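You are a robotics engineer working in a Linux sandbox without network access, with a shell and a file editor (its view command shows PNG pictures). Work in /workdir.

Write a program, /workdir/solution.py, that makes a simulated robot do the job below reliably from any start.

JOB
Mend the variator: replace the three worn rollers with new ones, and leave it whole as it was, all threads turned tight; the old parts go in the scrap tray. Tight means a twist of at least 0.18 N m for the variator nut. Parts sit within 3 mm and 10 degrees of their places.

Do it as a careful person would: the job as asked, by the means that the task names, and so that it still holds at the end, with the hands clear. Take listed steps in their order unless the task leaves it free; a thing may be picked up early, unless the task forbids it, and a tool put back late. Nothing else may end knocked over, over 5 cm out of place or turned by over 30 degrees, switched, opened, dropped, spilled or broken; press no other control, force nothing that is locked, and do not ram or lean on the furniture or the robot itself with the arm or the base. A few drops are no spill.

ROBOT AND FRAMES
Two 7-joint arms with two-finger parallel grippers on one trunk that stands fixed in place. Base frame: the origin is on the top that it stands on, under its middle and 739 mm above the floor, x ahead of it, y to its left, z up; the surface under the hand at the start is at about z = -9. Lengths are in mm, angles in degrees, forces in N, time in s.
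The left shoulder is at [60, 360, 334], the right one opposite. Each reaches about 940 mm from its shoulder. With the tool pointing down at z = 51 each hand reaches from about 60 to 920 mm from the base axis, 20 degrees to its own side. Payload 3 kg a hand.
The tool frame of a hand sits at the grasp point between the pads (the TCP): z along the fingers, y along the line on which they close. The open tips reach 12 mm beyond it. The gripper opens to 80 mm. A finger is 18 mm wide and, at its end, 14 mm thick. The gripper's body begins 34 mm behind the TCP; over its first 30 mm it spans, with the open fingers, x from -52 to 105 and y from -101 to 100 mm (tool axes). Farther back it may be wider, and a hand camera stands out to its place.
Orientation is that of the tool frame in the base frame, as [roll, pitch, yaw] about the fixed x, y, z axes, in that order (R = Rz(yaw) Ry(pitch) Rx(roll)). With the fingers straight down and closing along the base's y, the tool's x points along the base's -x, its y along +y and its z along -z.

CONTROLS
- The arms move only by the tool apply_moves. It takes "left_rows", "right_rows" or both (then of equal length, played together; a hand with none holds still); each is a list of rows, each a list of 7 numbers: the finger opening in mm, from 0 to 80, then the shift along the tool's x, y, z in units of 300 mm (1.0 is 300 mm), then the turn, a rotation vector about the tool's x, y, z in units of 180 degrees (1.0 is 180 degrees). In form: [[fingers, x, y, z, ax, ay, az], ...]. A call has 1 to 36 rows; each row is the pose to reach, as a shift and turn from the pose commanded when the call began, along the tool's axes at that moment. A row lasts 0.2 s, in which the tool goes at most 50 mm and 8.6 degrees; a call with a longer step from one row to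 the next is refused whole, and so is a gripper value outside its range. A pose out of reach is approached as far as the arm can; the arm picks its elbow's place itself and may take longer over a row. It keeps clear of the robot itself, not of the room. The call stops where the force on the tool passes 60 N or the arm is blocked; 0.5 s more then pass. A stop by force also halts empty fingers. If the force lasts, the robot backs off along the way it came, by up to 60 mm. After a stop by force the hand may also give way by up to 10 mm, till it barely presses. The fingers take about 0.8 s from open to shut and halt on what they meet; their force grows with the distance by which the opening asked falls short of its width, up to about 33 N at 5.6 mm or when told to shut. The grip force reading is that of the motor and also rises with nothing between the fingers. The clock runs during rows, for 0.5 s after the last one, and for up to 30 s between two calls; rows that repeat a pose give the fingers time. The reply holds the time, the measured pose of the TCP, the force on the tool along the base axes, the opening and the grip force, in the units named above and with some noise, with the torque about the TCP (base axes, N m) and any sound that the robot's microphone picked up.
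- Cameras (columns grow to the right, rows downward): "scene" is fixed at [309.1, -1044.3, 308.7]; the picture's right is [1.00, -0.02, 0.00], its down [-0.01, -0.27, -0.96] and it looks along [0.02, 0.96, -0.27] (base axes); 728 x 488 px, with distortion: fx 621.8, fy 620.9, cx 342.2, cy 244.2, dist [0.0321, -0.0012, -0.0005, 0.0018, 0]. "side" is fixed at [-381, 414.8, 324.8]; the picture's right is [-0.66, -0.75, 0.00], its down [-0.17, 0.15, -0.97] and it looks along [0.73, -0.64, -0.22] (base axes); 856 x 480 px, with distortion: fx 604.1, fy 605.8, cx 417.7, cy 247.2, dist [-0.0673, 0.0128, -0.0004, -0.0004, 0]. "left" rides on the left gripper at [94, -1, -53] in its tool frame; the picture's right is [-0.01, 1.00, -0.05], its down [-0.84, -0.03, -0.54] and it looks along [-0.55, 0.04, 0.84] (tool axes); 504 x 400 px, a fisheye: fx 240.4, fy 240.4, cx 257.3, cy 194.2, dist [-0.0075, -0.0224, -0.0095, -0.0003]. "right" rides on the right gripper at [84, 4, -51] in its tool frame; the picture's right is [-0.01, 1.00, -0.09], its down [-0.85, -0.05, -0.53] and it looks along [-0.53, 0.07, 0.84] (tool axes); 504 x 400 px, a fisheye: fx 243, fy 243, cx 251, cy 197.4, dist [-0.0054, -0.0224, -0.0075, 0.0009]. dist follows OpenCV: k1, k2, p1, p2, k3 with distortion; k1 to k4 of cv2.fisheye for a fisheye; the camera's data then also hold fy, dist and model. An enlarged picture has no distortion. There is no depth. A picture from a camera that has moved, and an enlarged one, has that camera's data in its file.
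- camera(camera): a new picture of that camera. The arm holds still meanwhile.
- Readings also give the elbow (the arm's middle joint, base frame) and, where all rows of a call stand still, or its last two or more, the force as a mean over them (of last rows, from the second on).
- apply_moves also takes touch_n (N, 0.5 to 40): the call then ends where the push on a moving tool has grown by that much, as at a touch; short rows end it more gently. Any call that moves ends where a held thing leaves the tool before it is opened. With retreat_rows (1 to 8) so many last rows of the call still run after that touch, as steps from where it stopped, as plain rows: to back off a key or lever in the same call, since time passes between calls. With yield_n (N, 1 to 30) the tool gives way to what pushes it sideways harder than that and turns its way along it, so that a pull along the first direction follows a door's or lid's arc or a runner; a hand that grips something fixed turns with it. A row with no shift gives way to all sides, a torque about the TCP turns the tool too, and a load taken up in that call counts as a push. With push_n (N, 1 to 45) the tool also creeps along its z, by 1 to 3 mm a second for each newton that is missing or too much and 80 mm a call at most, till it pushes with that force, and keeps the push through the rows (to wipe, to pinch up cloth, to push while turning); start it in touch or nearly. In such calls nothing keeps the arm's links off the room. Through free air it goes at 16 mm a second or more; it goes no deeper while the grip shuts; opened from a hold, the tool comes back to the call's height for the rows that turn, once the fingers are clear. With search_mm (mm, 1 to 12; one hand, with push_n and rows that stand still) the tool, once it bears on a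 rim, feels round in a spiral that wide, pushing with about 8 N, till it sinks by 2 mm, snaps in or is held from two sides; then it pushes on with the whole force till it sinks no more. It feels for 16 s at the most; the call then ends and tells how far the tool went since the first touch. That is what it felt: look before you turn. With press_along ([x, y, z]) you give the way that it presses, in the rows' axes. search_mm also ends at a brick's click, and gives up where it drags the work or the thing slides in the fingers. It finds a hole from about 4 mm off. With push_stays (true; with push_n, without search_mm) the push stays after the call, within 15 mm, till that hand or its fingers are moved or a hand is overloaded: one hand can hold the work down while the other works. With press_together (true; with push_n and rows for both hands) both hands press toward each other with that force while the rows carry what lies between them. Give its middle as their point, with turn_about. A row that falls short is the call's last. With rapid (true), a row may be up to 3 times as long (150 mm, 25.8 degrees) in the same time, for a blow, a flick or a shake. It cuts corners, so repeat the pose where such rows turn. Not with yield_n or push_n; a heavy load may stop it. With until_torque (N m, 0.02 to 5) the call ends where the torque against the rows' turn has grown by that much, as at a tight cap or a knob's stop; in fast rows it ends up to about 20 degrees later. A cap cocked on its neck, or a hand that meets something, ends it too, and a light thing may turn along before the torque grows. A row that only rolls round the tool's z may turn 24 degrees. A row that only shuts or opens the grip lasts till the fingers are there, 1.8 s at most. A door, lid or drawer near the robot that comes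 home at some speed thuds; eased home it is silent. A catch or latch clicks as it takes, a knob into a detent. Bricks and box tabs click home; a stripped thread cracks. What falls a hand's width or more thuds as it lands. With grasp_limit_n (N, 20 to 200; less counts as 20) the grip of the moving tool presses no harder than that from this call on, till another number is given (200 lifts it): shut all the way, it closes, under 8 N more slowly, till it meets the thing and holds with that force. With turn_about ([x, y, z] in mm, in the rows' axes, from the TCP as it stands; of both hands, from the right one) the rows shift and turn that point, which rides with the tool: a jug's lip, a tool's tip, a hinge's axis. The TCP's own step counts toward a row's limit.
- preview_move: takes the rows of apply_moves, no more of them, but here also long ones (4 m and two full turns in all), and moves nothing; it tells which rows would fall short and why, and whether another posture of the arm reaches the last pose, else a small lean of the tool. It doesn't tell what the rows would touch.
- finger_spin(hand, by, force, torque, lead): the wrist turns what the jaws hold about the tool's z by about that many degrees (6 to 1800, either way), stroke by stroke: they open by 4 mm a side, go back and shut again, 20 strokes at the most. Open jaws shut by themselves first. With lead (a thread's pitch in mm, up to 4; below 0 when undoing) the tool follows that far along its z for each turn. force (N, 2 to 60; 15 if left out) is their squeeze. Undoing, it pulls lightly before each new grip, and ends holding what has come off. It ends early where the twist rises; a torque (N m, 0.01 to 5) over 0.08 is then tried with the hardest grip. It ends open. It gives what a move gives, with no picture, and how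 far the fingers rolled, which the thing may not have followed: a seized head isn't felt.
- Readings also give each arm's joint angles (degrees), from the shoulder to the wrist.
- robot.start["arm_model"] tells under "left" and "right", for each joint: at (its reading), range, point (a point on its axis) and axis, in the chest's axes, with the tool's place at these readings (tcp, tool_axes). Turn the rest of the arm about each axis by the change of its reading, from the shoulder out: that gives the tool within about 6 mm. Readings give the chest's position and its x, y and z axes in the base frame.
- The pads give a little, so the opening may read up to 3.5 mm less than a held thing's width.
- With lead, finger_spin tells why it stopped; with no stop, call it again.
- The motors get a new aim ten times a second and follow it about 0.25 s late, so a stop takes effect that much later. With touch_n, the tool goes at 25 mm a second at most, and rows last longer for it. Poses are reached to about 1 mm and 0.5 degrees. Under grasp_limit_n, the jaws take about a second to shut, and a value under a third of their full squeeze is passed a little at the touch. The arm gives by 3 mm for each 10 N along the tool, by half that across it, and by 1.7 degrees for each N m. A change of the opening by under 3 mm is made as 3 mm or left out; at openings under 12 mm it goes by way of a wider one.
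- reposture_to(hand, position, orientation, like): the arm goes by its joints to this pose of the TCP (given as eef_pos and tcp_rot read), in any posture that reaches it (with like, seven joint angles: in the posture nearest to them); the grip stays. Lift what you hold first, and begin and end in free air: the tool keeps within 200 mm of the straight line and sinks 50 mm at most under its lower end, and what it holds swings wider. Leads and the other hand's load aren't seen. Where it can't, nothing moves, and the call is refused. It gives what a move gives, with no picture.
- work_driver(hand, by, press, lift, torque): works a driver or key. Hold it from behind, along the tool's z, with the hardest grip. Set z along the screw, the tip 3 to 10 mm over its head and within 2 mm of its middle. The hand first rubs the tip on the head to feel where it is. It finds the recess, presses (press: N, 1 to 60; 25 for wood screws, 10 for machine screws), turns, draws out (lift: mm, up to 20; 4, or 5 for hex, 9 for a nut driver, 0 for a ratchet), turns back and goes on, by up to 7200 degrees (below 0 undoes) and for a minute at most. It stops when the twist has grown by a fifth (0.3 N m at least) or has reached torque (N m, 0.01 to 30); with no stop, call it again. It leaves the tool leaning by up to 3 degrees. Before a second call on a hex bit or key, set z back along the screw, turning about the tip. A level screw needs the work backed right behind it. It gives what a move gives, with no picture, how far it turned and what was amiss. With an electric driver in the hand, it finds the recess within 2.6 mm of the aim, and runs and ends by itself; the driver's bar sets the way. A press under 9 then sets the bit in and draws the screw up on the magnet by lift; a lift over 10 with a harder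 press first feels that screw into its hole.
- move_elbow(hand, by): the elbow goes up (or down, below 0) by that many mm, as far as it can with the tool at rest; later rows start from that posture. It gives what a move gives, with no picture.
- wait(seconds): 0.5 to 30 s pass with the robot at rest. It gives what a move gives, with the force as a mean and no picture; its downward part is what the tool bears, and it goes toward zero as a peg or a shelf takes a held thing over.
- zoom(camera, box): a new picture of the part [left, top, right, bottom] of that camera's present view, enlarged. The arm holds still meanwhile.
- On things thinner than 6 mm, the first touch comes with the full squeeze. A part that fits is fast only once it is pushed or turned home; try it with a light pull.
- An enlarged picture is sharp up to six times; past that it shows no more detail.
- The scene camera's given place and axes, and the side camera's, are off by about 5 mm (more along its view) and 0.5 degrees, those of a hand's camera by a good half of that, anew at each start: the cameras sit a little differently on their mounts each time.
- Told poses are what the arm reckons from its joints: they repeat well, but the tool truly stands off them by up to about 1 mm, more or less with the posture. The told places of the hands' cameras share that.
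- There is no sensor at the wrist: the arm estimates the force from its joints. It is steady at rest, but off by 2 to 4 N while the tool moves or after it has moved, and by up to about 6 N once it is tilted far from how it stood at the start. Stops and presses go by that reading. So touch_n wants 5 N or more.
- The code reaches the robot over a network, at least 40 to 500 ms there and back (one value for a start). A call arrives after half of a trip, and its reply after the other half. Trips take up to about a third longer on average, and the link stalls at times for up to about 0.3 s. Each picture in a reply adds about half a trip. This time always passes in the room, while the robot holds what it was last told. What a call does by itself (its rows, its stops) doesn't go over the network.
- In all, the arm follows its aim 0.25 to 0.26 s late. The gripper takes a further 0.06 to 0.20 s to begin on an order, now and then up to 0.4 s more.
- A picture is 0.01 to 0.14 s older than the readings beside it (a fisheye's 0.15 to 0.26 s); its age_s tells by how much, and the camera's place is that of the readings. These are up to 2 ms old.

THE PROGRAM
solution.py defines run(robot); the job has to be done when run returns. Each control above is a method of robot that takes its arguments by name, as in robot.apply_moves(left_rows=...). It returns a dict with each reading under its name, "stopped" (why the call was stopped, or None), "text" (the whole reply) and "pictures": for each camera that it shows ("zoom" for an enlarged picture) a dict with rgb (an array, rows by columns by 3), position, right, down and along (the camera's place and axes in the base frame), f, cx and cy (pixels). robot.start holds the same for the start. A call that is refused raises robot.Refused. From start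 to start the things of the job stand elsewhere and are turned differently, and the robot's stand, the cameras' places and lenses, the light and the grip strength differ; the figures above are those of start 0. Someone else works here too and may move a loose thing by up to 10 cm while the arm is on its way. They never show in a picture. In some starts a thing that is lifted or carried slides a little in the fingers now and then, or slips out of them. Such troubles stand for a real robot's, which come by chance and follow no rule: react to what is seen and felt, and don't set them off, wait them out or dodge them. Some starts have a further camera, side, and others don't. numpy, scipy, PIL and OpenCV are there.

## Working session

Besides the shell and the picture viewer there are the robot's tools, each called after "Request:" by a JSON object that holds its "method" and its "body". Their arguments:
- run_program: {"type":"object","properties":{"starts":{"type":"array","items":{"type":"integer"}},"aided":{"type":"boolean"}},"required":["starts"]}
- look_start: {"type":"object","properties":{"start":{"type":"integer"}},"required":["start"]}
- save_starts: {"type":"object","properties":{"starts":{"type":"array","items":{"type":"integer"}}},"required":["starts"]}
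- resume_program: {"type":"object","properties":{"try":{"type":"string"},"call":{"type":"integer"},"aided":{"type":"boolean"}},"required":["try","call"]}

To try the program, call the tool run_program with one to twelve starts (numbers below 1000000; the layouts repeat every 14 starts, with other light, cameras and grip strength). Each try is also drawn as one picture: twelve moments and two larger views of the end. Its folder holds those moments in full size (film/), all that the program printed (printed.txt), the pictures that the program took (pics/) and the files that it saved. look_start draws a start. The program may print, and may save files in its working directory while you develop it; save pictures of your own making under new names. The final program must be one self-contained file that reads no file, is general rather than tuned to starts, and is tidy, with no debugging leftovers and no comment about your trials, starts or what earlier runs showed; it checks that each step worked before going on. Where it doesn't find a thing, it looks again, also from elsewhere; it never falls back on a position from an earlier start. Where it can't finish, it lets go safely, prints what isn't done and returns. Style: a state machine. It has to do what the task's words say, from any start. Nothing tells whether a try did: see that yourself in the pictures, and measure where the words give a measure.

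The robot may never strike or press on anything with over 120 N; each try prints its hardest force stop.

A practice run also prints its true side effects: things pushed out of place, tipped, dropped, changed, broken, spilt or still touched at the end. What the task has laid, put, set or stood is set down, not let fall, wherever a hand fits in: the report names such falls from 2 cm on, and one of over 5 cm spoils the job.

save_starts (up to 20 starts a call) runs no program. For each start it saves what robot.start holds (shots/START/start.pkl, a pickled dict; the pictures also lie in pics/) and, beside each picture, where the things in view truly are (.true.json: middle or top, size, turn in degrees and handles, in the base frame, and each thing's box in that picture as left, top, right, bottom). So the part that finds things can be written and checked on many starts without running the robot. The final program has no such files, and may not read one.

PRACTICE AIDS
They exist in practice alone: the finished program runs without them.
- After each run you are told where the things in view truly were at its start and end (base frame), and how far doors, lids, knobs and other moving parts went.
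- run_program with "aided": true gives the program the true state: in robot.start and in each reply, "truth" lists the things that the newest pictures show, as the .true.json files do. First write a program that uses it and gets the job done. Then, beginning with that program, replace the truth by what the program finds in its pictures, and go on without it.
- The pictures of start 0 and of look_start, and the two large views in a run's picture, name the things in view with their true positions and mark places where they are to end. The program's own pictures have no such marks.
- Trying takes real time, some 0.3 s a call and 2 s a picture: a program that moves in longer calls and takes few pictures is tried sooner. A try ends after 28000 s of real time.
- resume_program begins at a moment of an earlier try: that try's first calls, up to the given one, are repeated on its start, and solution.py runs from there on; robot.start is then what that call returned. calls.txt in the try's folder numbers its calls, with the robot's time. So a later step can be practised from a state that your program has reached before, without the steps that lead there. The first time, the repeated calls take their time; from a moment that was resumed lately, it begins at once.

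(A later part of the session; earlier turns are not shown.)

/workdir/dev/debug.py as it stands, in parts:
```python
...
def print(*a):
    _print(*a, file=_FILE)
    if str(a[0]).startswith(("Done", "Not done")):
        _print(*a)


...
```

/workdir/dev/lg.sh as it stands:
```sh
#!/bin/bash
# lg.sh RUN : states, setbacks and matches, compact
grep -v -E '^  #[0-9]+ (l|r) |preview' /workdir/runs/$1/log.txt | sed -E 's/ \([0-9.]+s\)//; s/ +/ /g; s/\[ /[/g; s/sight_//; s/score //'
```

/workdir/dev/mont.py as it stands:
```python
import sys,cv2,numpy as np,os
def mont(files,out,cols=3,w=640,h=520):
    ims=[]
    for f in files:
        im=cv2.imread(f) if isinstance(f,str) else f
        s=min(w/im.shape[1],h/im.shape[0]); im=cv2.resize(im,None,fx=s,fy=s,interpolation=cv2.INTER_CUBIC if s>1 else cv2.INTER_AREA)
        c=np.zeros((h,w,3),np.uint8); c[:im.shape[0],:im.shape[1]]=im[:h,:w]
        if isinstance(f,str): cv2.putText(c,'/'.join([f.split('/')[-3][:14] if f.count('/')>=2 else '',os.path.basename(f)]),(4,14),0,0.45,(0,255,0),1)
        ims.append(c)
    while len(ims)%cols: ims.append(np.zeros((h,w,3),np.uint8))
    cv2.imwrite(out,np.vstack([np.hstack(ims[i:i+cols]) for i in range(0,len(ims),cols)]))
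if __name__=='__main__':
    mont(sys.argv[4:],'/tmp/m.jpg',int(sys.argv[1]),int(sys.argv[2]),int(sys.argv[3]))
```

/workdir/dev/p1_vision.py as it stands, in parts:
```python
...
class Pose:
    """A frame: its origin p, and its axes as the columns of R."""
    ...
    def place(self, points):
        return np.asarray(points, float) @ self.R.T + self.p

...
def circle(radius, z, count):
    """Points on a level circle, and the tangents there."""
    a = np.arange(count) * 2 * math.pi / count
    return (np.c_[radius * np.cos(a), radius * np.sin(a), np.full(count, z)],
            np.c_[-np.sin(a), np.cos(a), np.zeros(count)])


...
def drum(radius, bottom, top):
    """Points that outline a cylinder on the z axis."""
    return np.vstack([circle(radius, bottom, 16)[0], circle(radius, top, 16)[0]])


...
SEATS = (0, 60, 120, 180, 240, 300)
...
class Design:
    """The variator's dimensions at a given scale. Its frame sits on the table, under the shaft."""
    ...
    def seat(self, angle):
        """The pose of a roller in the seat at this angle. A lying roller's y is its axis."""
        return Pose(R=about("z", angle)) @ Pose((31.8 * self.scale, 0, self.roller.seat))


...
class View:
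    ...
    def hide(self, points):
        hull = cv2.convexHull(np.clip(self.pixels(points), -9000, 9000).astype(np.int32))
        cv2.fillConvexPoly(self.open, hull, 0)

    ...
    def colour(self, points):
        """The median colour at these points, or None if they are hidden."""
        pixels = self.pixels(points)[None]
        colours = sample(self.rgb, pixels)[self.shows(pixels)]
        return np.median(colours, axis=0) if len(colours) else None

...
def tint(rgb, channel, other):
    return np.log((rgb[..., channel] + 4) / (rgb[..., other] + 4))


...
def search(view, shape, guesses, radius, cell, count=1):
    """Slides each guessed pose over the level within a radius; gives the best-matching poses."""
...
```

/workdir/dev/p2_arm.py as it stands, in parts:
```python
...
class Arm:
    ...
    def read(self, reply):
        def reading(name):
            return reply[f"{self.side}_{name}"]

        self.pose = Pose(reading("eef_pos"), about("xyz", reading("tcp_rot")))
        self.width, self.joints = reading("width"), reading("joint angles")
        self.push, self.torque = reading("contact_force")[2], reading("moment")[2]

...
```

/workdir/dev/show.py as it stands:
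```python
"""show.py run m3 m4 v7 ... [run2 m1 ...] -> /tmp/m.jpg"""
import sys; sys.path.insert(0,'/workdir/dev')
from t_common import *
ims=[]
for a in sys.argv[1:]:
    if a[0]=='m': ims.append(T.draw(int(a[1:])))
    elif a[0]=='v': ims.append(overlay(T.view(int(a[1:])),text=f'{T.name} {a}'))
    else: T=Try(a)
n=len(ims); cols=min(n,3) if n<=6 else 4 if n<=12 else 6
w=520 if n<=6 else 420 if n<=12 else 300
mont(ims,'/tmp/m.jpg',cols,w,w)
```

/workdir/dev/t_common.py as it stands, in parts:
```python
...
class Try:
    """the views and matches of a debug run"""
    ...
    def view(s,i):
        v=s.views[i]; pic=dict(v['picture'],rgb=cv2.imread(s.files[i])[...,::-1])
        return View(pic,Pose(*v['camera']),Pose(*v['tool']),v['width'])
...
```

Request:
{"method": "run_program", "body": {"starts": [1,2,11,12], "aided": true}}

```text
start 1: the program ran to its end; ended at 741 s after 544 calls; force stops 0; side effects: none; picture: runs/015_start1/film.png
truly, at the start (base frame, mm): variator pulley middle [376.0, -170.0, 39.0], turned -26.0 degrees; cream roller middle [191.0, 128.0, 11.0], turned -161.0 degrees; cream roller middle [196.0, 174.0, 11.0], turned -170.0 degrees; cream roller middle [208.0, 76.0, 11.0], turned -162.0 degrees; ramp plate middle [376.0, -170.0, 51.0], turned -26.0 degrees; starter gear middle [376.0, -170.0, 64.0], turned -26.0 degrees; thick washer middle [376.0, -170.0, 70.0], turned -26.0 degrees; variator nut middle [376.0, -170.0, 77.0], turned -26.0 degrees; worn roller middle [348.0, -156.0, 37.0], turned 154.0 degrees; scrap tray top [379.0, -419.0, -2.0], turned -98.0 degrees; variator leaflet middle [591.0, -102.0, 136.0], turned -80.0 degrees; scrap tray middle [379.0, -419.0, 12.0], turned -98.0 degrees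; black rag middle [485.0, 193.0, 11.0], its own corners [[533.0, 243.0, 6.0], [490.0, 225.0, -6.0], [519.0, 206.0, 18.0], [533.0, 193.0, -6.0]], 23% lying open; red towel middle [636.0, -443.0, 14.0], its own corners [[649.0, -442.0, -5.0], [524.0, -407.0, -3.0], [615.0, -517.0, -2.0], [708.0, -443.0, -5.0]], 20% lying open; blue roller board middle [278.0, 119.0, 3.0], turned -72.0 degrees
truly, at the end (base frame, mm): variator pulley middle [376.0, -169.0, 39.0], turned -26.0 degrees; cream roller middle [404.0, -183.0, 37.0], turned -25.0 degrees; cream roller middle [191.0, 128.0, 12.0], turned -161.0 degrees; cream roller middle [374.0, -139.0, 37.0], turned 94.0 degrees; cream roller middle [196.0, 174.0, 12.0], turned -170.0 degrees; cream roller middle [209.0, 76.0, 12.0], turned -162.0 degrees; cream roller middle [378.0, -200.0, 37.0], turned -86.0 degrees; ramp plate middle [256.0, -86.0, 2.0], turned 21.0 degrees; starter gear middle [345.0, 58.0, 6.0], turned 23.0 degrees; thick washer middle [320.0, -16.0, -4.0], turned 20.0 degrees; variator nut middle [389.0, -37.0, -2.0], turned -100.0 degrees; worn roller middle [382.0, -424.0, 8.0], turned 113.0 degrees; worn roller middle [367.0, -383.0, 7.0], turned 112.0 degrees; worn roller middle [386.0, -395.0, 7.0], turned 113.0 degrees; scrap tray top [379.0, -420.0, -2.0], turned -98.0 degrees; blue roller board middle [278.0, 119.0, 3.0], turned -72.0 degrees
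Not done: the new rollers are not all in their seats; not back on the shaft: plate, gear, washer, nut; the nut is not tightened.

start 2: the program ran to its end; ended at 84 s after 51 calls; force stops 0; side effects: none; picture: runs/015_start2/film.png
truly, at the start (base frame, mm): variator pulley middle [303.0, -273.0, 37.0], turned -140.0 degrees; cream roller middle [280.0, -293.0, 36.0], turned -140.0 degrees; cream roller middle [247.0, 66.0, 10.0], turned -173.0 degrees; cream roller middle [249.0, 37.0, 10.0], turned -163.0 degrees; cream roller middle [242.0, 112.0, 10.0], turned -173.0 degrees; ramp plate middle [303.0, -273.0, 50.0], turned -140.0 degrees; starter gear middle [303.0, -273.0, 62.0], turned -140.0 degrees; thick washer middle [303.0, -273.0, 69.0], turned -140.0 degrees; variator nut middle [303.0, -273.0, 75.0], turned -140.0 degrees; worn roller middle [309.0, -304.0, 36.0], turned -80.0 degrees; scrap tray top [380.0, -498.0, -4.0], turned -93.0 degrees; variator leaflet middle [586.0, -221.0, 134.0], turned -86.0 degrees; black rag middle [564.0, 69.0, 10.0], its own corners [[620.0, 109.0, 5.0], [574.0, 100.0, -7.0], [599.0, 75.0, 17.0], [611.0, 60.0, -7.0]], 23% lying open; scrap tray middle [380.0, -498.0, 9.0], turned -93.0 degrees; red towel middle [595.0, -585.0, 13.0], its own corners [[608.0, -586.0, -6.0], [491.0, -529.0, -4.0], [561.0, -654.0, -3.0], [665.0, -597.0, -7.0]], 20% lying open; blue roller board middle [329.0, 47.0, 2.0], turned -83.0 degrees
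truly, at the end (base frame, mm): variator pulley middle [303.0, -273.0, 37.0], turned -140.0 degrees; cream roller middle [280.0, -293.0, 36.0], turned -140.0 degrees; cream roller middle [247.0, 66.0, 10.0], turned -173.0 degrees; cream roller middle [249.0, 37.0, 10.0], turned -163.0 degrees; cream roller middle [242.0, 112.0, 10.0], turned -173.0 degrees; ramp plate middle [303.0, -273.0, 50.0], turned -140.0 degrees; starter gear middle [303.0, -273.0, 62.0], turned -140.0 degrees; thick washer middle [303.0, -273.0, 69.0], turned -140.0 degrees; variator nut middle [303.0, -273.0, 75.0], turned -140.0 degrees; worn roller middle [309.0, -304.0, 36.0], turned -80.0 degrees; scrap tray top [380.0, -498.0, -4.0], turned -93.0 degrees; blue roller board middle [329.0, 47.0, 2.0], turned -83.0 degrees; variator leaflet middle [586.0, -221.0, 134.0], turned -86.0 degrees; black rag middle [564.0, 69.0, 10.0], its own corners [[620.0, 109.0, 5.0], [574.0, 100.0, -7.0], [599.0, 75.0, 17.0], [611.0, 60.0, -7.0]], 23% lying open; scrap tray middle [380.0, -498.0, 9.0], turned -93.0 degrees
Not done: the worn rollers are not all in the scrap tray; the new rollers are not all in their seats; the nut is not tightened.

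start 11: the program ran to its end; ended at 852 s after 486 calls; force stops 0; side effects: none; picture: runs/015_start11/film.png
truly, at the start (base frame, mm): variator pulley middle [160.0, -135.0, 40.0], turned -87.0 degrees; cream roller middle [212.0, 229.0, 13.0], turned -175.0 degrees; cream roller middle [216.0, 182.0, 13.0], turned -175.0 degrees; cream roller middle [201.0, 138.0, 13.0], turned -170.0 degrees; ramp plate middle [160.0, -135.0, 53.0], turned -87.0 degrees; starter gear middle [160.0, -135.0, 65.0], turned -87.0 degrees; thick washer middle [160.0, -135.0, 72.0], turned -87.0 degrees; variator nut middle [160.0, -135.0, 81.0], turned 43.0 degrees; scrap tray top [355.0, -344.0, -1.0], turned -91.0 degrees; variator leaflet middle [589.0, -73.0, 132.0], turned -88.0 degrees; scrap tray middle [355.0, -344.0, 12.0], turned -91.0 degrees; black rag middle [543.0, 209.0, 12.0], its own corners [[595.0, 254.0, 7.0], [550.0, 240.0, -5.0], [577.0, 218.0, 19.0], [591.0, 204.0, -5.0]], 23% lying open; red towel middle [639.0, -439.0, 15.0], its own corners [[652.0, -439.0, -4.0], [530.0, -393.0, -2.0], [611.0, -510.0, -1.0], [710.0, -444.0, -4.0]], 20% lying open
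truly, at the end (base frame, mm): variator pulley middle [232.0, -85.0, 40.0], turned -82.0 degrees; cream roller middle [236.0, -116.0, 38.0], turned -83.0 degrees; cream roller middle [212.0, 229.0, 13.0], turned -175.0 degrees; cream roller middle [256.0, -66.0, 38.0], turned 38.0 degrees; cream roller middle [216.0, 182.0, 13.0], turned -175.0 degrees; cream roller middle [203.0, -73.0, 38.0], turned 158.0 degrees; cream roller middle [201.0, 138.0, 13.0], turned -170.0 degrees; ramp plate middle [390.0, -32.0, 3.0], turned -106.0 degrees; starter gear middle [345.0, 88.0, 8.0], turned -97.0 degrees; thick washer middle [397.0, -145.0, -3.0], turned -60.0 degrees; variator nut middle [248.0, 81.0, 8.0], turned -40.0 degrees; worn roller middle [353.0, -381.0, 8.0], turned 113.0 degrees; worn roller middle [353.0, -352.0, 8.0], turned 112.0 degrees; worn roller middle [355.0, -320.0, 8.0], turned 113.0 degrees; scrap tray top [355.0, -344.0, -1.0], turned -91.0 degrees; scrap tray middle [355.0, -344.0, 12.0], turned -91.0 degrees
Not done: the new rollers are not all in their seats; not back on the shaft: plate, gear, washer, nut; the nut is not tightened.

start 12: the program ran to its end; ended at 649 s after 842 calls; force stops 0; side effects: none; picture: runs/015_start12/film.png
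truly, at the start (base frame, mm): variator pulley middle [280.0, -88.0, 42.0], turned -117.0 degrees; cream roller middle [240.0, 260.0, 16.0], turned 166.0 degrees; cream roller middle [229.0, 215.0, 16.0], turned -10.0 degrees; cream roller middle [251.0, 305.0, 16.0], turned 166.0 degrees; ramp plate middle [280.0, -88.0, 55.0], turned -117.0 degrees; starter gear middle [280.0, -88.0, 67.0], turned -117.0 degrees; thick washer middle [280.0, -88.0, 74.0], turned -117.0 degrees; variator nut middle [280.0, -88.0, 83.0], turned 170.0 degrees; scrap tray top [324.0, -326.0, 2.0], turned -64.0 degrees; variator leaflet middle [603.0, -18.0, 122.0], turned -94.0 degrees; black rag middle [544.0, 287.0, 15.0], its own corners [[600.0, 326.0, 10.0], [554.0, 317.0, -1.0], [579.0, 293.0, 22.0], [590.0, 277.0, -1.0]], 23% lying open; red towel middle [568.0, -367.0, 18.0], its own corners [[581.0, -369.0, -1.0], [465.0, -310.0, 1.0], [533.0, -436.0, 2.0], [638.0, -381.0, -1.0]], 20% lying open; blue roller board middle [310.0, 214.0, 7.0], turned -104.0 degrees; scrap tray middle [324.0, -326.0, 15.0], turned -64.0 degrees
truly, at the end (base frame, mm): variator pulley middle [280.0, -88.0, 42.0], turned -117.0 degrees; cream roller middle [266.0, -116.0, 41.0], turned -117.0 degrees; cream roller middle [296.0, -114.0, 41.0], turned -57.0 degrees; cream roller middle [294.0, -61.0, 41.0], turned -117.0 degrees; cream roller middle [310.0, -87.0, 41.0], turned 3.0 degrees; cream roller middle [263.0, -63.0, 41.0], turned 123.0 degrees; cream roller middle [251.0, 305.0, 16.0], turned 166.0 degrees; ramp plate middle [194.0, 56.0, 6.0], turned -106.0 degrees; starter gear middle [443.0, -156.0, 2.0], turned -52.0 degrees; thick washer middle [361.0, 4.0, 0.0], turned -148.0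 degrees; variator nut middle [295.0, 44.0, 3.0], turned -160.0 degrees; worn roller middle [312.0, -302.0, 11.0], turned 111.0 degrees; worn roller middle [337.0, -351.0, 11.0], turned 111.0 degrees; worn roller middle [324.0, -331.0, 11.0], turned 111.0 degrees; scrap tray top [324.0, -327.0, 2.0], turned -65.0 degrees; variator leaflet middle [603.0, -18.0, 122.0], turned -94.0 degrees
Not done: the new rollers are not all in their seats; not back on the shaft: plate, gear, washer, nut; the nut is not tightened.
```

```bash
cd /workdir; echo S1; dev/lg.sh 015_start1 | awk '/^HUNT/{n++} n>=1' | head -12 | cut -c1-120; echo S2; dev/lg.sh 015_start2 | head -10| cut -c1-120; echo S11; dev/lg.sh 015_start11 | awk '/^HUNT/{n++} n>=1' | head -10| cut -c1-120; echo S12;  dev/lg.sh 015_start12 | awk '/^HUNT/{n++} n>=1' | grep -v REFUSED | head -52| cut -c1-120; grep preview runs/015_start12/log.txt | tail -22 | head -10 | cut -c1-170
```

```text
S1
HUNT
 #211 v32 m36 lying<hunt 0.33 at [309.3 169.4 3.1] off [-5.8 -4.2 0. ] yaw -84.1 tilt 0.0
 #212 v33 m37 lying<hunt 0.38 at [311.3 174.9 3.1] off [-3.8 1.2 0. ] yaw -0.1 tilt 0.0
 #213 v34 m38 lying<hunt 0.39 at [288.6 48.4 3.1] off [3.9 -1.3 -0. ] yaw 90.4 tilt 0.0
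 #214 v35 m39 lying<hunt 0.73 at [286.9 47.9 3.1] off [2.2 -1.8 0. ] yaw -1.4 tilt 0.0
 stuff [188.9 148.9 97. ] 0.2 0.23
 #215 v36 m40 lying<hunt 0.86 at [208.9 75.6 3.1] off [3.7 -4.5 0. ] yaw 18.7 tilt 0.0
 stuff [254.9 254.7 246.7] -0.04 -0.16
 #216 v37 m41 lying<hunt 0.50 at [207.4 78.4 3.1] off [2.3 -1.7 -0. ] yaw -0.1 tilt 0.0
 stuff [254.9 254.9 253.9] -0.04 -0.19
 #217 v38 m42 lying<hunt 0.87 at [191. 128. 3.1] off [4.5 -5.9 0. ] yaw 18.8 tilt 0.0
 stuff [254.9 254.9 229.7] -0.04 -0.09
S2
MAKE_ROOM
SURVEY
 #6 v1 m0 find_blue<survey 0.76 at [304.9 -271. -22.5] off [-0.1 1.5 -17.5] yaw -140.0 tilt 0.5
 #7 v2 m1 find_blue<survey 0.73 at [332.8 50.9 -26. ] off [5.3 3.4 -21. ] yaw 96.9 tilt 1.0
SLIDE_NEAR
 #10 v3 m2 variator<visit_shaft 0.46 at [303.9 -278.3 -15.4] off [-1.6 -13.8 -10.4] yaw -140.2 tilt 0.2
SLIDE_NEAR: the variator is not where it was
RECOVER
SURVEY
 #16 v5 m3 find_blue<survey 0.75 at [305.3 -270.7 -23.2] off [0.3 1.8 -18.2] yaw -140.0 tilt 0.5
S11
HUNT
 #215 v34 m38 lying<hunt 0.41 at [293.9 90.9 4.5] off [4.5 -3.5 0. ] yaw 91.2 tilt 0.0
 #216 v35 m39 lying<hunt 0.72 at [292. 90.4 4.5] off [2.6 -4. 0. ] yaw 2.5 tilt 0.0
 stuff [161. 113. 74.2] 0.18 0.31
 #217 v36 m40 lying<hunt 0.37 at [354.5 204.5 4.5] off [6.6 -2.3 -0. ] yaw -2.3 tilt 0.0
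 #218 v37 m41 lying<hunt 0.38 at [354.7 207.6 4.5] off [6.8 0.8 0. ] yaw -0.0 tilt 0.0
 #219 v38 m42 lying<hunt 0.89 at [217.2 182.2 4.5] off [2.7 -5.9 0. ] yaw 5.1 tilt 0.0
 stuff [223.2 197. 168.4] -0.04 0.06
 #220 v39 m43 lying<hunt 0.61 at [216.5 183.5 4.5] off [2.1 -4.6 -0. ] yaw -2.8 tilt 0.0
 stuff [221.1 194.2 166.9] -0.04 0.05
S12
HUNT
 #212 v32 m36 lying<hunt 0.45 at [279.5 149.8 7.5] off [1.8 -4.2 0. ] yaw -74.0 tilt 0.0
 stuff [167.5 117.3 77.8] 0.22 0.32
 #213 v33 m37 lying<hunt 0.70 at [281.4 149.9 7.5] off [3.8 -4.1 0. ] yaw -2.3 tilt 0.0
 stuff [165.4 115.5 76.7] 0.22 0.32
 #214 v34 m38 lying<hunt 0.39 at [366.7 241.3 7.5] off [-5.7 -0.4 -0. ] yaw -30.8 tilt 0.0
 #215 v35 m39 lying<hunt 0.38 at [366.7 241.1 7.5] off [-5.6 -0.7 0. ] yaw -4.4 tilt 0.0
 #216 v36 m40 lying<hunt 0.90 at [229.3 215.5 7.5] off [2.4 -5.4 0. ] yaw -10.3 tilt 0.0
 stuff [236.7 207.7 171.7] -0.0 0.11
 #217 v37 m41 lying<hunt 0.89 at [240.2 260.6 7.5] off [-0.6 -6.5 0. ] yaw -13.0 tilt 0.0
 stuff [247.7 209.5 170.8] 0.04 0.12
 #218 v38 m42 lying<hunt 0.93 at [251.3 305.9 7.5] off [-1. -7.5 0. ] yaw -13.7 tilt 0.0
 stuff [235.6 200.1 163.2] 0.03 0.12
FETCH
 #223 v39 m43 lying<fetch 0.83 at [228.5 215.6 7.5] off [-0.8 0.1 0. ] yaw -10.9 tilt 0.0
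 stuff [221.4 185.4 152.8] 0.05 0.11
SEAT_ROLLER
 #231 v40 m44 variator<visit_seat 0.83 at [279.9 -87.9 -0.6] off [0.3 0.4 -0.2] yaw -116.8 tilt 0.2
 #232 v41 m45 load<seat_roller 0.98 at [307.8 -87.5 109. ] off [0. -1.2 0.1] yaw 2.9 tilt 0.7
INSPECT
 #239 v42 m46 variator<visit_shaft 0.73 at [279.1 -88.6 -0.6] off [-0.8 -0.7 -0.2] yaw -116.8 tilt 0.3
 stuff [240.9 213.4 179.9] -0.04 0.09
 #239 v42 m47 inspect<run 0.81 at [265.6 -115.7 32.1] off [0.2 -0.3 0. ] yaw -117.0 tilt 0.0
 stuff [203.6 170.7 139.6] 0.02 0.11
 #239 v42 m48 inspect<run 0.76 at [295.9 -114.2 32.1] off [0.4 -0.4 0. ] yaw -56.0 tilt 0.0
 stuff [204.1 172.1 142. ] 0.01 0.11
 #239 v42 m49 inspect<run 0.61 at [309.4 -86.9 32.1] off [0.3 0. -0. ] yaw 6.8 tilt 0.0
 stuff [168.1 153.3 149.6] -0.06 -0.06
 #239 v42 m50 inspect<run 0.41 at [291.3 -59.8 32.1] off [-1.3 2. -0. ] yaw 62.6 tilt 0.0
 stuff [195.6 165.6 137.2] 0.01 0.1
 #239 v42 m51 inspect<run 0.74 at [262.6 -63.2 32.1] off [0. 0.3 0. ] yaw 122.3 tilt 0.0
 stuff [78.1 69.5 63.6] -0.04 0.0
 #239 v42 m52 inspect<run 0.52 at [251.6 -92.6 32.1] off [2.7 -2.3 -0. ] yaw -177.4 tilt 0.0
FETCH
 #243 v43 m53 lying<fetch 0.80 at [239.8 260.6 7.5] off [-0.3 -0.1 0. ] yaw -13.8 tilt 0.0
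 stuff [228.2 191.1 155.2] 0.02 0.12
SEAT_ROLLER
 #253 v44 m54 variator<visit_seat 0.82 at [279.6 -87.9 -0.7] off [0.6 0.7 -0.3] yaw -116.9 tilt 0.1
 #254 v45 m55 load<seat_roller 0.73 at [290.7 -61.5 109.2] off [-0.9 -0.1 0.2] yaw 63.8 tilt 0.4
SEAT_ROLLER: the roller does not go into its seat
RECOVER
SEAT_ROLLER
 #261 v46 m56 variator<visit_seat 0.81 at [279.7 -88.1 -0.8] off [0.1 -0.1 -0.3] yaw -116.9 tilt 0.1
 #262 v47 m57 load<seat_roller 0.71 at [291.9 -61.4 109.7] off [-0.1 -0.1 0.2] yaw 63.9 tilt 0.3
SEAT_ROLLER: the roller does not go into its seat
RECOVER
LAY_DOWN
 #274 v48 m58 lying<lay_down 0.67 at [361.8 63.5 -0.5] off [-0.8 -0.7 0. ] yaw -69.8 tilt 0.0
 stuff [204.4 170.8 137.6] 0.02 0.13
FETCH
 #278 v49 m59 lying<fetch 0.73 at [361.7 63.8 -0.5] off [-0.1 0.3 0. ] yaw -70.4 tilt 0.0
 stuff [242.2 202.4 163.7] 0.02 0.13
  #397 preview: row 3, 4 (row 3: the arm is stretched; short by 59.0 mm and 1.0 degrees; no clear
  #400 preview: row 1, 2 (row 1: the arm is stretched; short by 49.0 mm and 0.0 degrees; no clear
  #402 preview: row 1, 2 (row 1: the arm is stretched; short by 48.0 mm and 0.0 degrees; no clear
  #404 preview: row 1, 2 (row 1: the arm is stretched; short by 49.0 mm and 0.0 degrees; no clear
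  #500 preview: row 3, 4 (row 3: the arm is stretched; short by 57.0 mm and 1.0 degrees; no clear
  #503 preview: row 1, 2 (row 1: the arm is stretched; short by 49.0 mm and 0.0 degrees; no clear
  #505 preview: row 1, 2 (row 1: the arm is stretched; short by 50.0 mm and 0.0 degrees; no clear
  #507 preview: row 1, 2 (row 1: the arm is stretched; short by 49.0 mm and 0.0 degrees; no clear
  #605 preview: row 3, 4 (row 3: the arm is stretched; short by 58.0 mm and 1.0 degrees; no clear
  #608 preview: row 1, 2 (row 1: the arm is stretched; short by 49.0 mm and 0.0 degrees; no clear
```

```bash
cd /workdir && f=runs/015_start12/log.txt; grep -E "^  #(22[4-8]|23[3-6]|24[4-9]|25[056]|26[34]) " $f | cut -c1-160; echo; awk '/^EXTRACT/{n++} n>=1' $f | grep -m3 -A1 "touch_n.*" | cut -c1-160 | head -0; grep -A12 '^EXTRACT' $f | grep touch_n | cut -c1-170;  dev/lg.sh 015_start12 | awk '/^HUNT/{n++} n>=1' | grep -E '^[A-Z]' | tail -n +13 | head -8; awk '/^FETCH$/{n++} n==4' $f | head -34 | cut -c1-150
```

```text
  #224 l apply2 t367.8 [226.8 216.   82.7] y-10.4 l28.2 w18.3 F[-0.7 -0.2 -0.3] Mz0.06 J[16, -5, 20, 170, 20, 43, 7]   
  #225 l apply3 t368.9 [226.5 216.6  54.4] y-10.4 l28.2 w18.3 F[-2.1 -0.8 -0.4] Mz0.19 J[16, 3, 20, 169, 19, 36, 8]   
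  #226 l apply15 t372.5 [226.3 215.2  32.1] y-11.0 l27.8 w18.3 F[-2.1 -0.9  1.1] Mz0.12 J[16, 9, 19, 168, 16, 30, 8] {'touch_n': 7.0}  
  #227 l apply2 t373.8 [226.3 215.3  32.1] y-11.0 l27.6 w12.9 F[-2.4 -0.9  1. ] Mz0.17 J[16, 9, 20, 168, 17, 30, 8]   
  #228 l apply6 t375.6 [226.6 215.4  62.7] y-11.0 l27.6 w12.9 F[-1.8 -0.4 -0.8] Mz0.01 J[16, 0, 21, 170, 20, 37, 7]   
  #233 l apply5 t381.2 [308.5 -86.   77.1] y2.9 l28.0 w12.9 F[-1.7 -0.3 -0.9] Mz0.16 J[30, 29, 25, 124, 16, 47, 44]   
  #234 l apply11 t383.9 [308.3 -86.5  61.5] y3.4 l28.0 w12.9 F[-1.3 -0.1 -0.5] Mz0.21 J[30, 31, 25, 123, 15, 45, 44] {'touch_n': 7.0}  
  #235 l apply2 t385.5 [308.3 -86.5  61.5] y3.4 l28.0 w17.9 F[-1.5  0.2 -0.3] Mz0.21 J[30, 31, 25, 123, 15, 45, 44]   
  #236 l apply7 t387.4 [307.5 -85.7 146.3] y3.4 l28.0 w17.9 F[-1.4 -0.5 -0.7] Mz0.08 J[28, 20, 27, 124, 18, 55, 45]   
  #244 l apply2 t396.6 [238.3 261.6  83.7] y-13.0 l28.1 w17.9 F[-1.7 -1.3 -0.2] Mz-0.09 J[23, -7, 3, 172, 9, 43, 5]   
  #245 l apply3 t397.7 [237.7 261.1  54.1] y-13.6 l27.9 w17.9 F[-2.1 -0.3  0.3] Mz-0.01 J[23, 1, 3, 171, 11, 35, 3]   
  #246 l apply15 t401.3 [237.9 260.6  32.6] y-13.5 l28.0 w17.9 F[-1.3 -2.5  0.2] Mz-0.14 J[23, 8, 4, 170, 11, 30, 2] {'touch_n': 7.0}  
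  #247 l apply2 t402.5 [237.8 260.6  32.7] y-14.0 l28.0 w12.9 F[-1.3 -2.2  1. ] Mz-0.09 J[23, 8, 4, 170, 11, 30, 2]   
  #248 l apply6 t404.2 [237.9 260.5  62.5] y-14.0 l28.0 w12.9 F[-2.  -1.  -0.8] Mz0.09 J[23, -1, 3, 172, 10, 37, 4]   
  #249 l apply9 t406.6 [299.5 120.5 190.4] y-14.0 l28.0 w12.9 F[-1.8 -1.3  0. ] Mz0.03 J[30, -8, 10, 148, 14, 66, 16]   
  #250 l repos0 t408.7 [300.3 -63.6 190.2] y63.2 l27.7 w12.9 F[-1.2 -0.3  0. ] Mz0.21 J[38, 0, 20, 145, 52, 30, 77]   
  #255 l apply5 t412.1 [293.7 -63.8  77.6] y63.1 l27.8 w12.9 F[-0.5  1.9  1.1] Mz0.31 J[38, 19, 23, 141, 69, 17, 56]   
  #256 l apply11 t415.0 [293. -63.  64.] y63.1 l27.8 w12.9 F[-0.1  1.1  0.8] Mz0.11 J[37, 22, 24, 140, 71, 16, 53] {'touch_n': 7.0} stopped in row 11 (left hand
  #263 l apply5 t422.7 [293.1 -63.9  77.7] y63.0 l28.2 w12.9 F[-0.7  1.7 -0.4] Mz0.28 J[37, 19, 24, 141, 70, 17, 55]   
  #264 l apply11 t425.4 [293.5 -63.   65.2] y63.0 l28.2 w12.9 F[-0.6  0.1  0.2] Mz0.21 J[36, 22, 24, 140, 72, 16, 52] {'touch_n': 7.0} stopped in row 11 (left h

  #160 l apply8 t255.1 [307.2 -87.   60.2] y3.3 l27.8 w17.6 F[-1.2 -0.5  1.1] Mz0.19 J[40, 29, 15, 123, 22, 46, 40] {'touch_n': 7.0}  
  #179 l apply8 t295.4 [292.6 -63.3  59.6] y63.0 l28.0 w16.8 F[-1.   0.5  0.7] Mz0.11 J[35, 23, 26, 139, 71, 14, 52] {'touch_n': 7.0}  
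  #196 l apply8 t328.9 [251.2 -89.8  59.7] y-176.9 l28.2 w16.8 F[-1.3  0.6  0.7] Mz0.29 J[69, 22, 1, 136, -66, 30, -46] {'touch_n': 7.0}  
  #203 l apply30 t344.2 [ 313.1 -303.6   29.8] y110.8 l25.2 w12.5 F[-1.   1.1  5.1] Mz0.3 J[51, 51, 15, 100, -51, 8, -142] {'touch_n': 7.0}  
FETCH
SEAT_ROLLER
INSPECT
FETCH
FETCH: the new roller is not where it was
RECOVER
HUNT
HUNT: the left arm does not reach [403. -270. 362.]
FETCH
  #298 l apply17 t477.3 [248.9 307.   81.5] y-13.7 l28.3 w17.9 F[-1.   0.9  0.7] Mz0.05 J[24, -7, -9, 173, -1, 42, 2]   
  #299 l apply2 t478.2 [249.2 306.9  81.6] y-13.7 l28.2 w17.9 F[-1.   0.9  0.7] Mz0.05 J[24, -7, -9, 173, -1, 42, 2]   
  #300 v53 m69 sight_lying<fetch score 0.77 at [250.9 305.7   7.5] off [-0.4 -0.1  0. ] yaw -14.0 tilt 0.0 (0.1s)
  stuff [230.9 194.4 160.3] 0.03 0.1
FETCH: the new roller is not where it was
RECOVER
  #301 l apply2 t479.4 [249.1 306.9  81.6] y-13.7 l28.2 w17.9 F[-1.   1.   0.7] Mz0.06 J[24, -7, -9, 173, -1, 42, 2]   
  #302 l apply2 t480.4 [249.1 306.9  81.6] y-13.7 l28.2 w17.9 F[-0.9  1.1  0.6] Mz0.05 J[24, -7, -9, 173, -1, 42, 2]   
HUNT
  #303 l apply2 t481.9 [249.1 306.9  81.5] y-13.7 l28.2 w80.0 F[-0.9  1.   0.7] Mz0.05 J[24, -7, -9, 173, -1, 42, 2]   
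  #305 l apply20 t486.7 [357.2 -66.5 382. ] y-1.3 l32.7 w80.0 F[-1.2 -0.7  0.6] Mz-0.07 J[40, 7, 7, 101, 22, 95, 43]   
  #306 l apply3 t487.9 [367.1 -93.5 382.4] y0.1 l32.7 w80.0 F[-2.1 -0.1  1.2] Mz0.26 J[40, 12, 7, 96, 22, 95, 46]   
  #308 v55 m70 sight_lying<hunt score 0.45 at [279.7 149.6   7.5] off [ 2.  -4.4  0. ] yaw -74.1 tilt 0.0 (0.1s)
  stuff [175.5 122.7  81.4] 0.21 0.3
  #309 v56 m71 sight_lying<hunt score 0.70 at [281.5 149.8   7.5] off [ 3.8 -4.2  0. ] yaw -1.6 tilt 0.0 (0.1s)
  stuff [164.8 114.7  76.2] 0.21 0.3
  #310 v57 m72 sight_lying<hunt score 0.40 at [377.1 238.3   7.5] off [ 4.7 -3.5 -0. ] yaw -6.0 tilt 0.0 (0.1s)
  #311 v58 m73 sight_lying<hunt score 0.39 at [366.8 240.6   7.5] off [-5.6 -1.1  0. ] yaw -2.7 tilt 0.0 (0.1s)
  #312 v59 m74 sight_lying<hunt score 0.91 at [251.4 305.6   7.5] off [ 1.4 -7.8  0. ] yaw -13.4 tilt 0.0 (0.1s)
  stuff [253.  221.7 183.1] -0.01 0.1
  #313 v60 m75 sight_lying<hunt score 0.59 at [250.7 307.7   7.5] off [ 0.7 -5.6 -0. ] yaw -0.5 tilt 0.0 (0.1s)
  stuff [254.4 220.7 182. ] -0.0 0.1
  #314 v61 m76 sight_lying<hunt score 0.42 at [499.8 287.   -0.4] off [ 0.4 10.6  0. ] yaw 78.2 tilt 0.0 (0.1s)
  stuff [21.2 16.9 13.5] 0.07 0.1
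  #315 v62 m77 sight_lying<hunt score 0.23 at [501.2 284.   -0.4] off [1.8 7.6 0. ] yaw 0.2 tilt 0.0 (0.1s)
  #316 v63 m78 sight_lying<hunt score 0.37 at [507.4 313.5  -0.4] off [-1.2 -2.1 -0. ] yaw -9.7 tilt 0.0 (0.1s)
  #317 v64 m79 sight_lying<hunt score 0.33 at [508.6 315.7  -0.4] off [0.  0.1 0. ] yaw 2.4 tilt 0.0 (0.1s)
  #318 v65 m80 sight_lying<hunt score 0.32 at [ 53.5 278.   -0.4] off [-11.7   8.6  -0. ] yaw 69.3 tilt 0.0 (0.1s)
  #319 v66 m81 sight_lying<hunt score 0.20 at [ 63.2 274.2  -0.4] off [-2.1  4.7  0. ] yaw -0.0 tilt 0.0 (0.1s)
  #320 v67 m82 sight_lying<hunt score 0.42 at [573.2 248.7  -0.4] off [ 6.8  2.3 -0. ] yaw 50.5 tilt 0.0 (0.1s)
  #321 v68 m83 sight_lying<hunt score 0.22 at [569.  247.4  -0.4] off [2.6 1.  0. ] yaw -0.0 tilt 0.0 (0.1s)
  #322 v69 m84 sight_lying<hunt score 0.25 at [563.1 311.3  -0.4] off [-10.1   9.5  -0. ] yaw -83.1 tilt 0.0 (0.1s)
  #323 v70 m85 sight_lying<hunt score 0.12 at [574.5 295.7  -0.4] off [ 1.3 -6.   0. ] yaw -0.6 tilt 0.0 (0.1s)
```

```bash
cd /workdir && for r in 015_start1 015_start11 015_start12; do echo -n "$r "; grep -h "inspect<run" runs/$r/log.txt | awk '{print $2}' | uniq | tr '\n' ' '; done > /tmp/a; cat /tmp/a; python3 dev/show.py $(cat /tmp/a) 015_start2 m2; grep -h "inspect<run" runs/015_start*/log.txt | awk '{printf "%s ",$6} NR%6==0{print ""}'
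```

```text
015_start1 v23 015_start11 v25 015_start12 v23 v42 v52 0.70 0.68 0.77 0.60 0.68 0.62 
0.52 0.65 0.72 0.77 0.58 0.74 
0.63 0.67 0.67 0.79 0.72 0.69 
0.81 0.76 0.61 0.41 0.74 0.52 
0.81 0.73 0.59 0.66 0.74 0.49 
```

View /tmp/m.jpg

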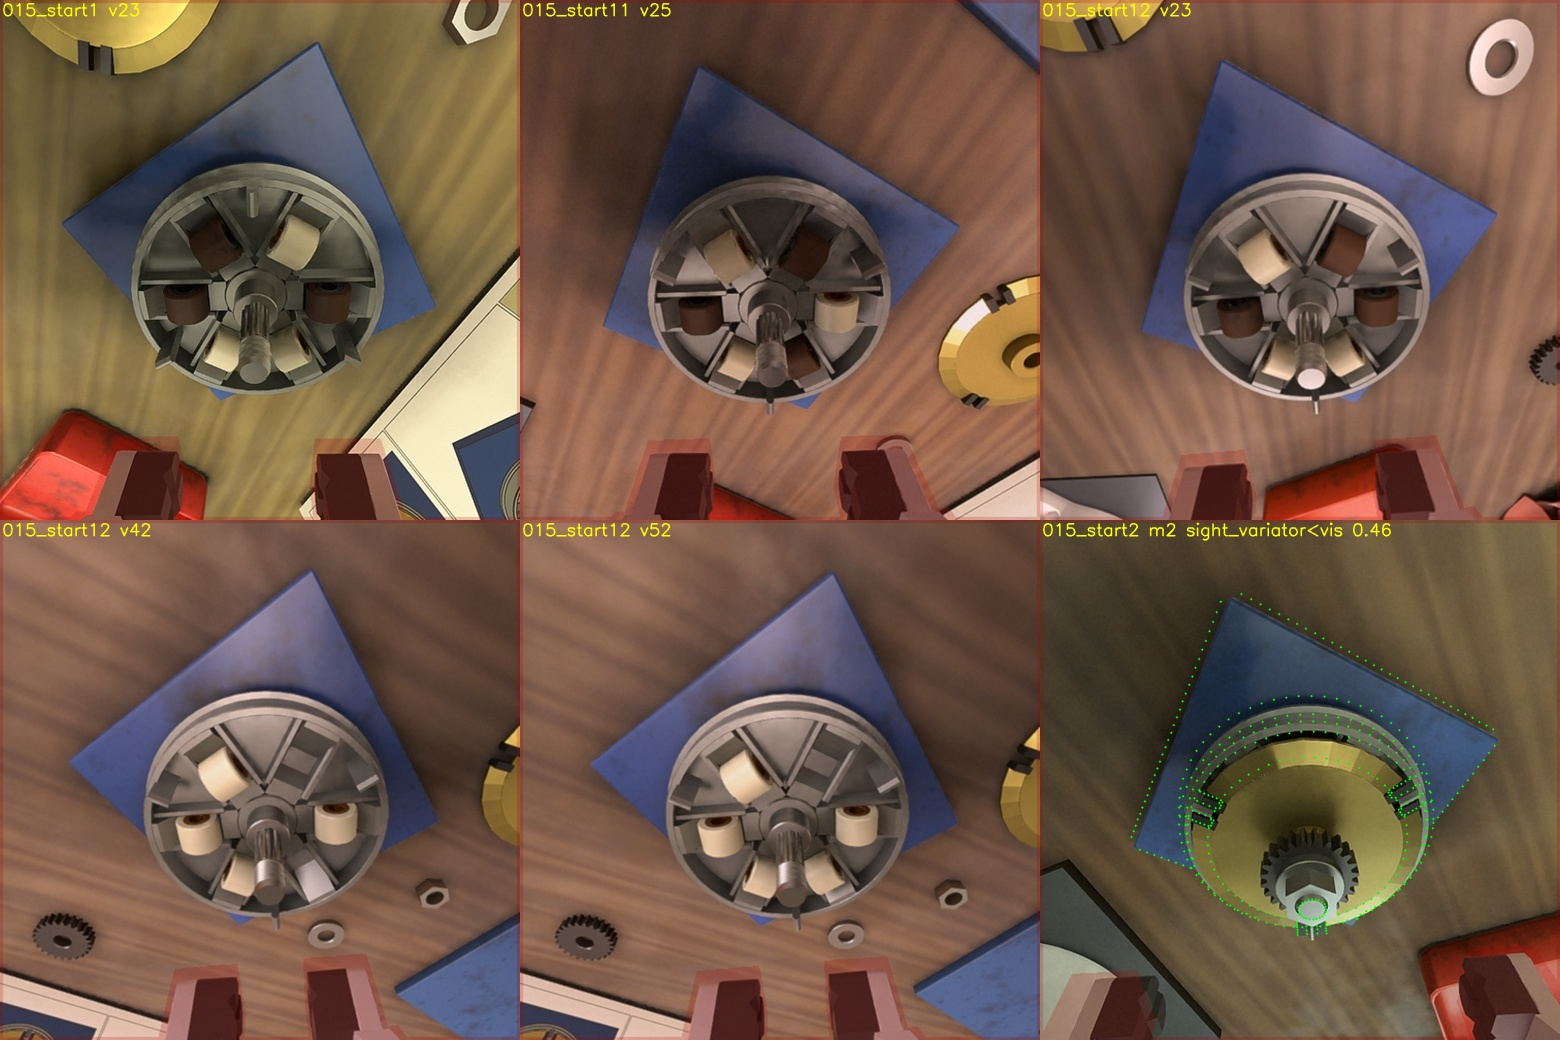

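```bash
cd /workdir && cat > dev/t_seat.py <<'E'
import sys; sys.path.insert(0,'/workdir/dev')
from t_common import *
import re
for r in sys.argv[1:]:
    T=Try(r); D=Design(float(re.search(r'CAL \[.*?\] ([0-9.]+)',open(T.dir+'/log.txt').read())[1]))
    for vi in sorted({m['view'] for m in T.matches if m['who'].startswith('inspect')}):
        V=[Pose(*m['pose']) for m in T.matches if m['view']==vi][0]; v=T.view(vi)
        v.hide(V.place(D.scale*drum(7.5,50,93)))
        g=v.colour(V.place(D.scale*np.vstack([circle(54.4,47.7,60)[0],circle(14,41,30)[0]])))
        o=f'{r} v{vi} {g.round()}'
        for a in SEATS:
            c=v.colour((V@D.seat(a)).place(drum(4,.6*D.roller.height,.8*D.roller.height)))
            c2=c/g*g.mean(); o+=f' |{tint(c2,0,1):.2f} {tint(c2,1,2):.2f} {c[1]/g[1]:.1f}'
        print(o)
E
python3 dev/t_seat.py 015_start1 015_start11 015_start12;  grep -E "^  #(28[4-9]|290) " runs/015_start12/log.txt | cut -c1-130
```

```text
015_start1 v23 [115. 111.  91.] |0.06 0.11 1.1 |0.30 0.14 0.4 |0.06 0.12 1.3 |0.27 0.16 0.3 |0.22 0.07 0.5 |0.04 0.07 1.7
015_start11 v25 [112.  95.  86.] |0.05 0.12 1.6 |0.31 0.21 0.5 |0.02 0.12 1.4 |0.41 0.34 0.2 |0.06 0.19 1.1 |0.27 0.14 0.5
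015_start12 v23 [153. 135. 125.] |0.06 0.14 1.1 |0.06 0.14 1.1 |0.34 0.22 0.4 |0.33 0.21 0.4 |0.05 0.12 1.3 |0.28 0.17 0.3
015_start12 v42 [125. 108.  97.] |-0.03 0.07 2.0 |0.03 0.10 1.6 |0.02 0.09 1.6 |-0.06 -0.08 1.4 |0.02 0.09 1.5 |-0.02 -0.02 0.6
015_start12 v52 [126. 109.  98.] |-0.02 0.06 1.9 |0.03 0.10 1.6 |0.03 0.08 1.6 |0.03 0.08 1.5 |0.01 0.07 1.5 |-0.01 -0.01 0.6
  #284 l apply6 t457.8 [360.7  66.1 190.8] y-70.3 l27.9 w12.9 F[-1.2 -0.3 -0.3] Mz0.0 J[30, 6, 19, 132, -12, 69, -14]   
  #285 l repos0 t460.7 [299.6 -63.7 189.7] y63.0 l28.1 w12.9 F[-1.2  1.5  0.7] Mz0.19 J[40, 0, 18, 144, 52, 31, 76]   
  #287 l apply4 t462.1 [293.1 -62.  134.4] y63.0 l28.2 w12.9 F[-1.3  0.3  0.2] Mz0.13 J[40, 9, 20, 144, 61, 24, 66]   
  #288 v50 m60 sight_variator<visit_seat score 0.79 at [279.7 -88.1  -0.7] off [ 0.   0.  -0.3] yaw -116.9 tilt 0.1 (0.2s)
  #289 v51 m61 sight_load<seat_roller score 0.76 at [293.  -60.2 109.3] off [-0.7  0.2  0.1] yaw 63.7 tilt 0.9 (0.1s)
  #290 l apply5 t464.1 [292.9 -63.3  78. ] y63.4 l27.8 w12.9 F[-0.7  1.1  1.4] Mz0.21 J[40, 19, 22, 141, 70, 17, 55]   
```

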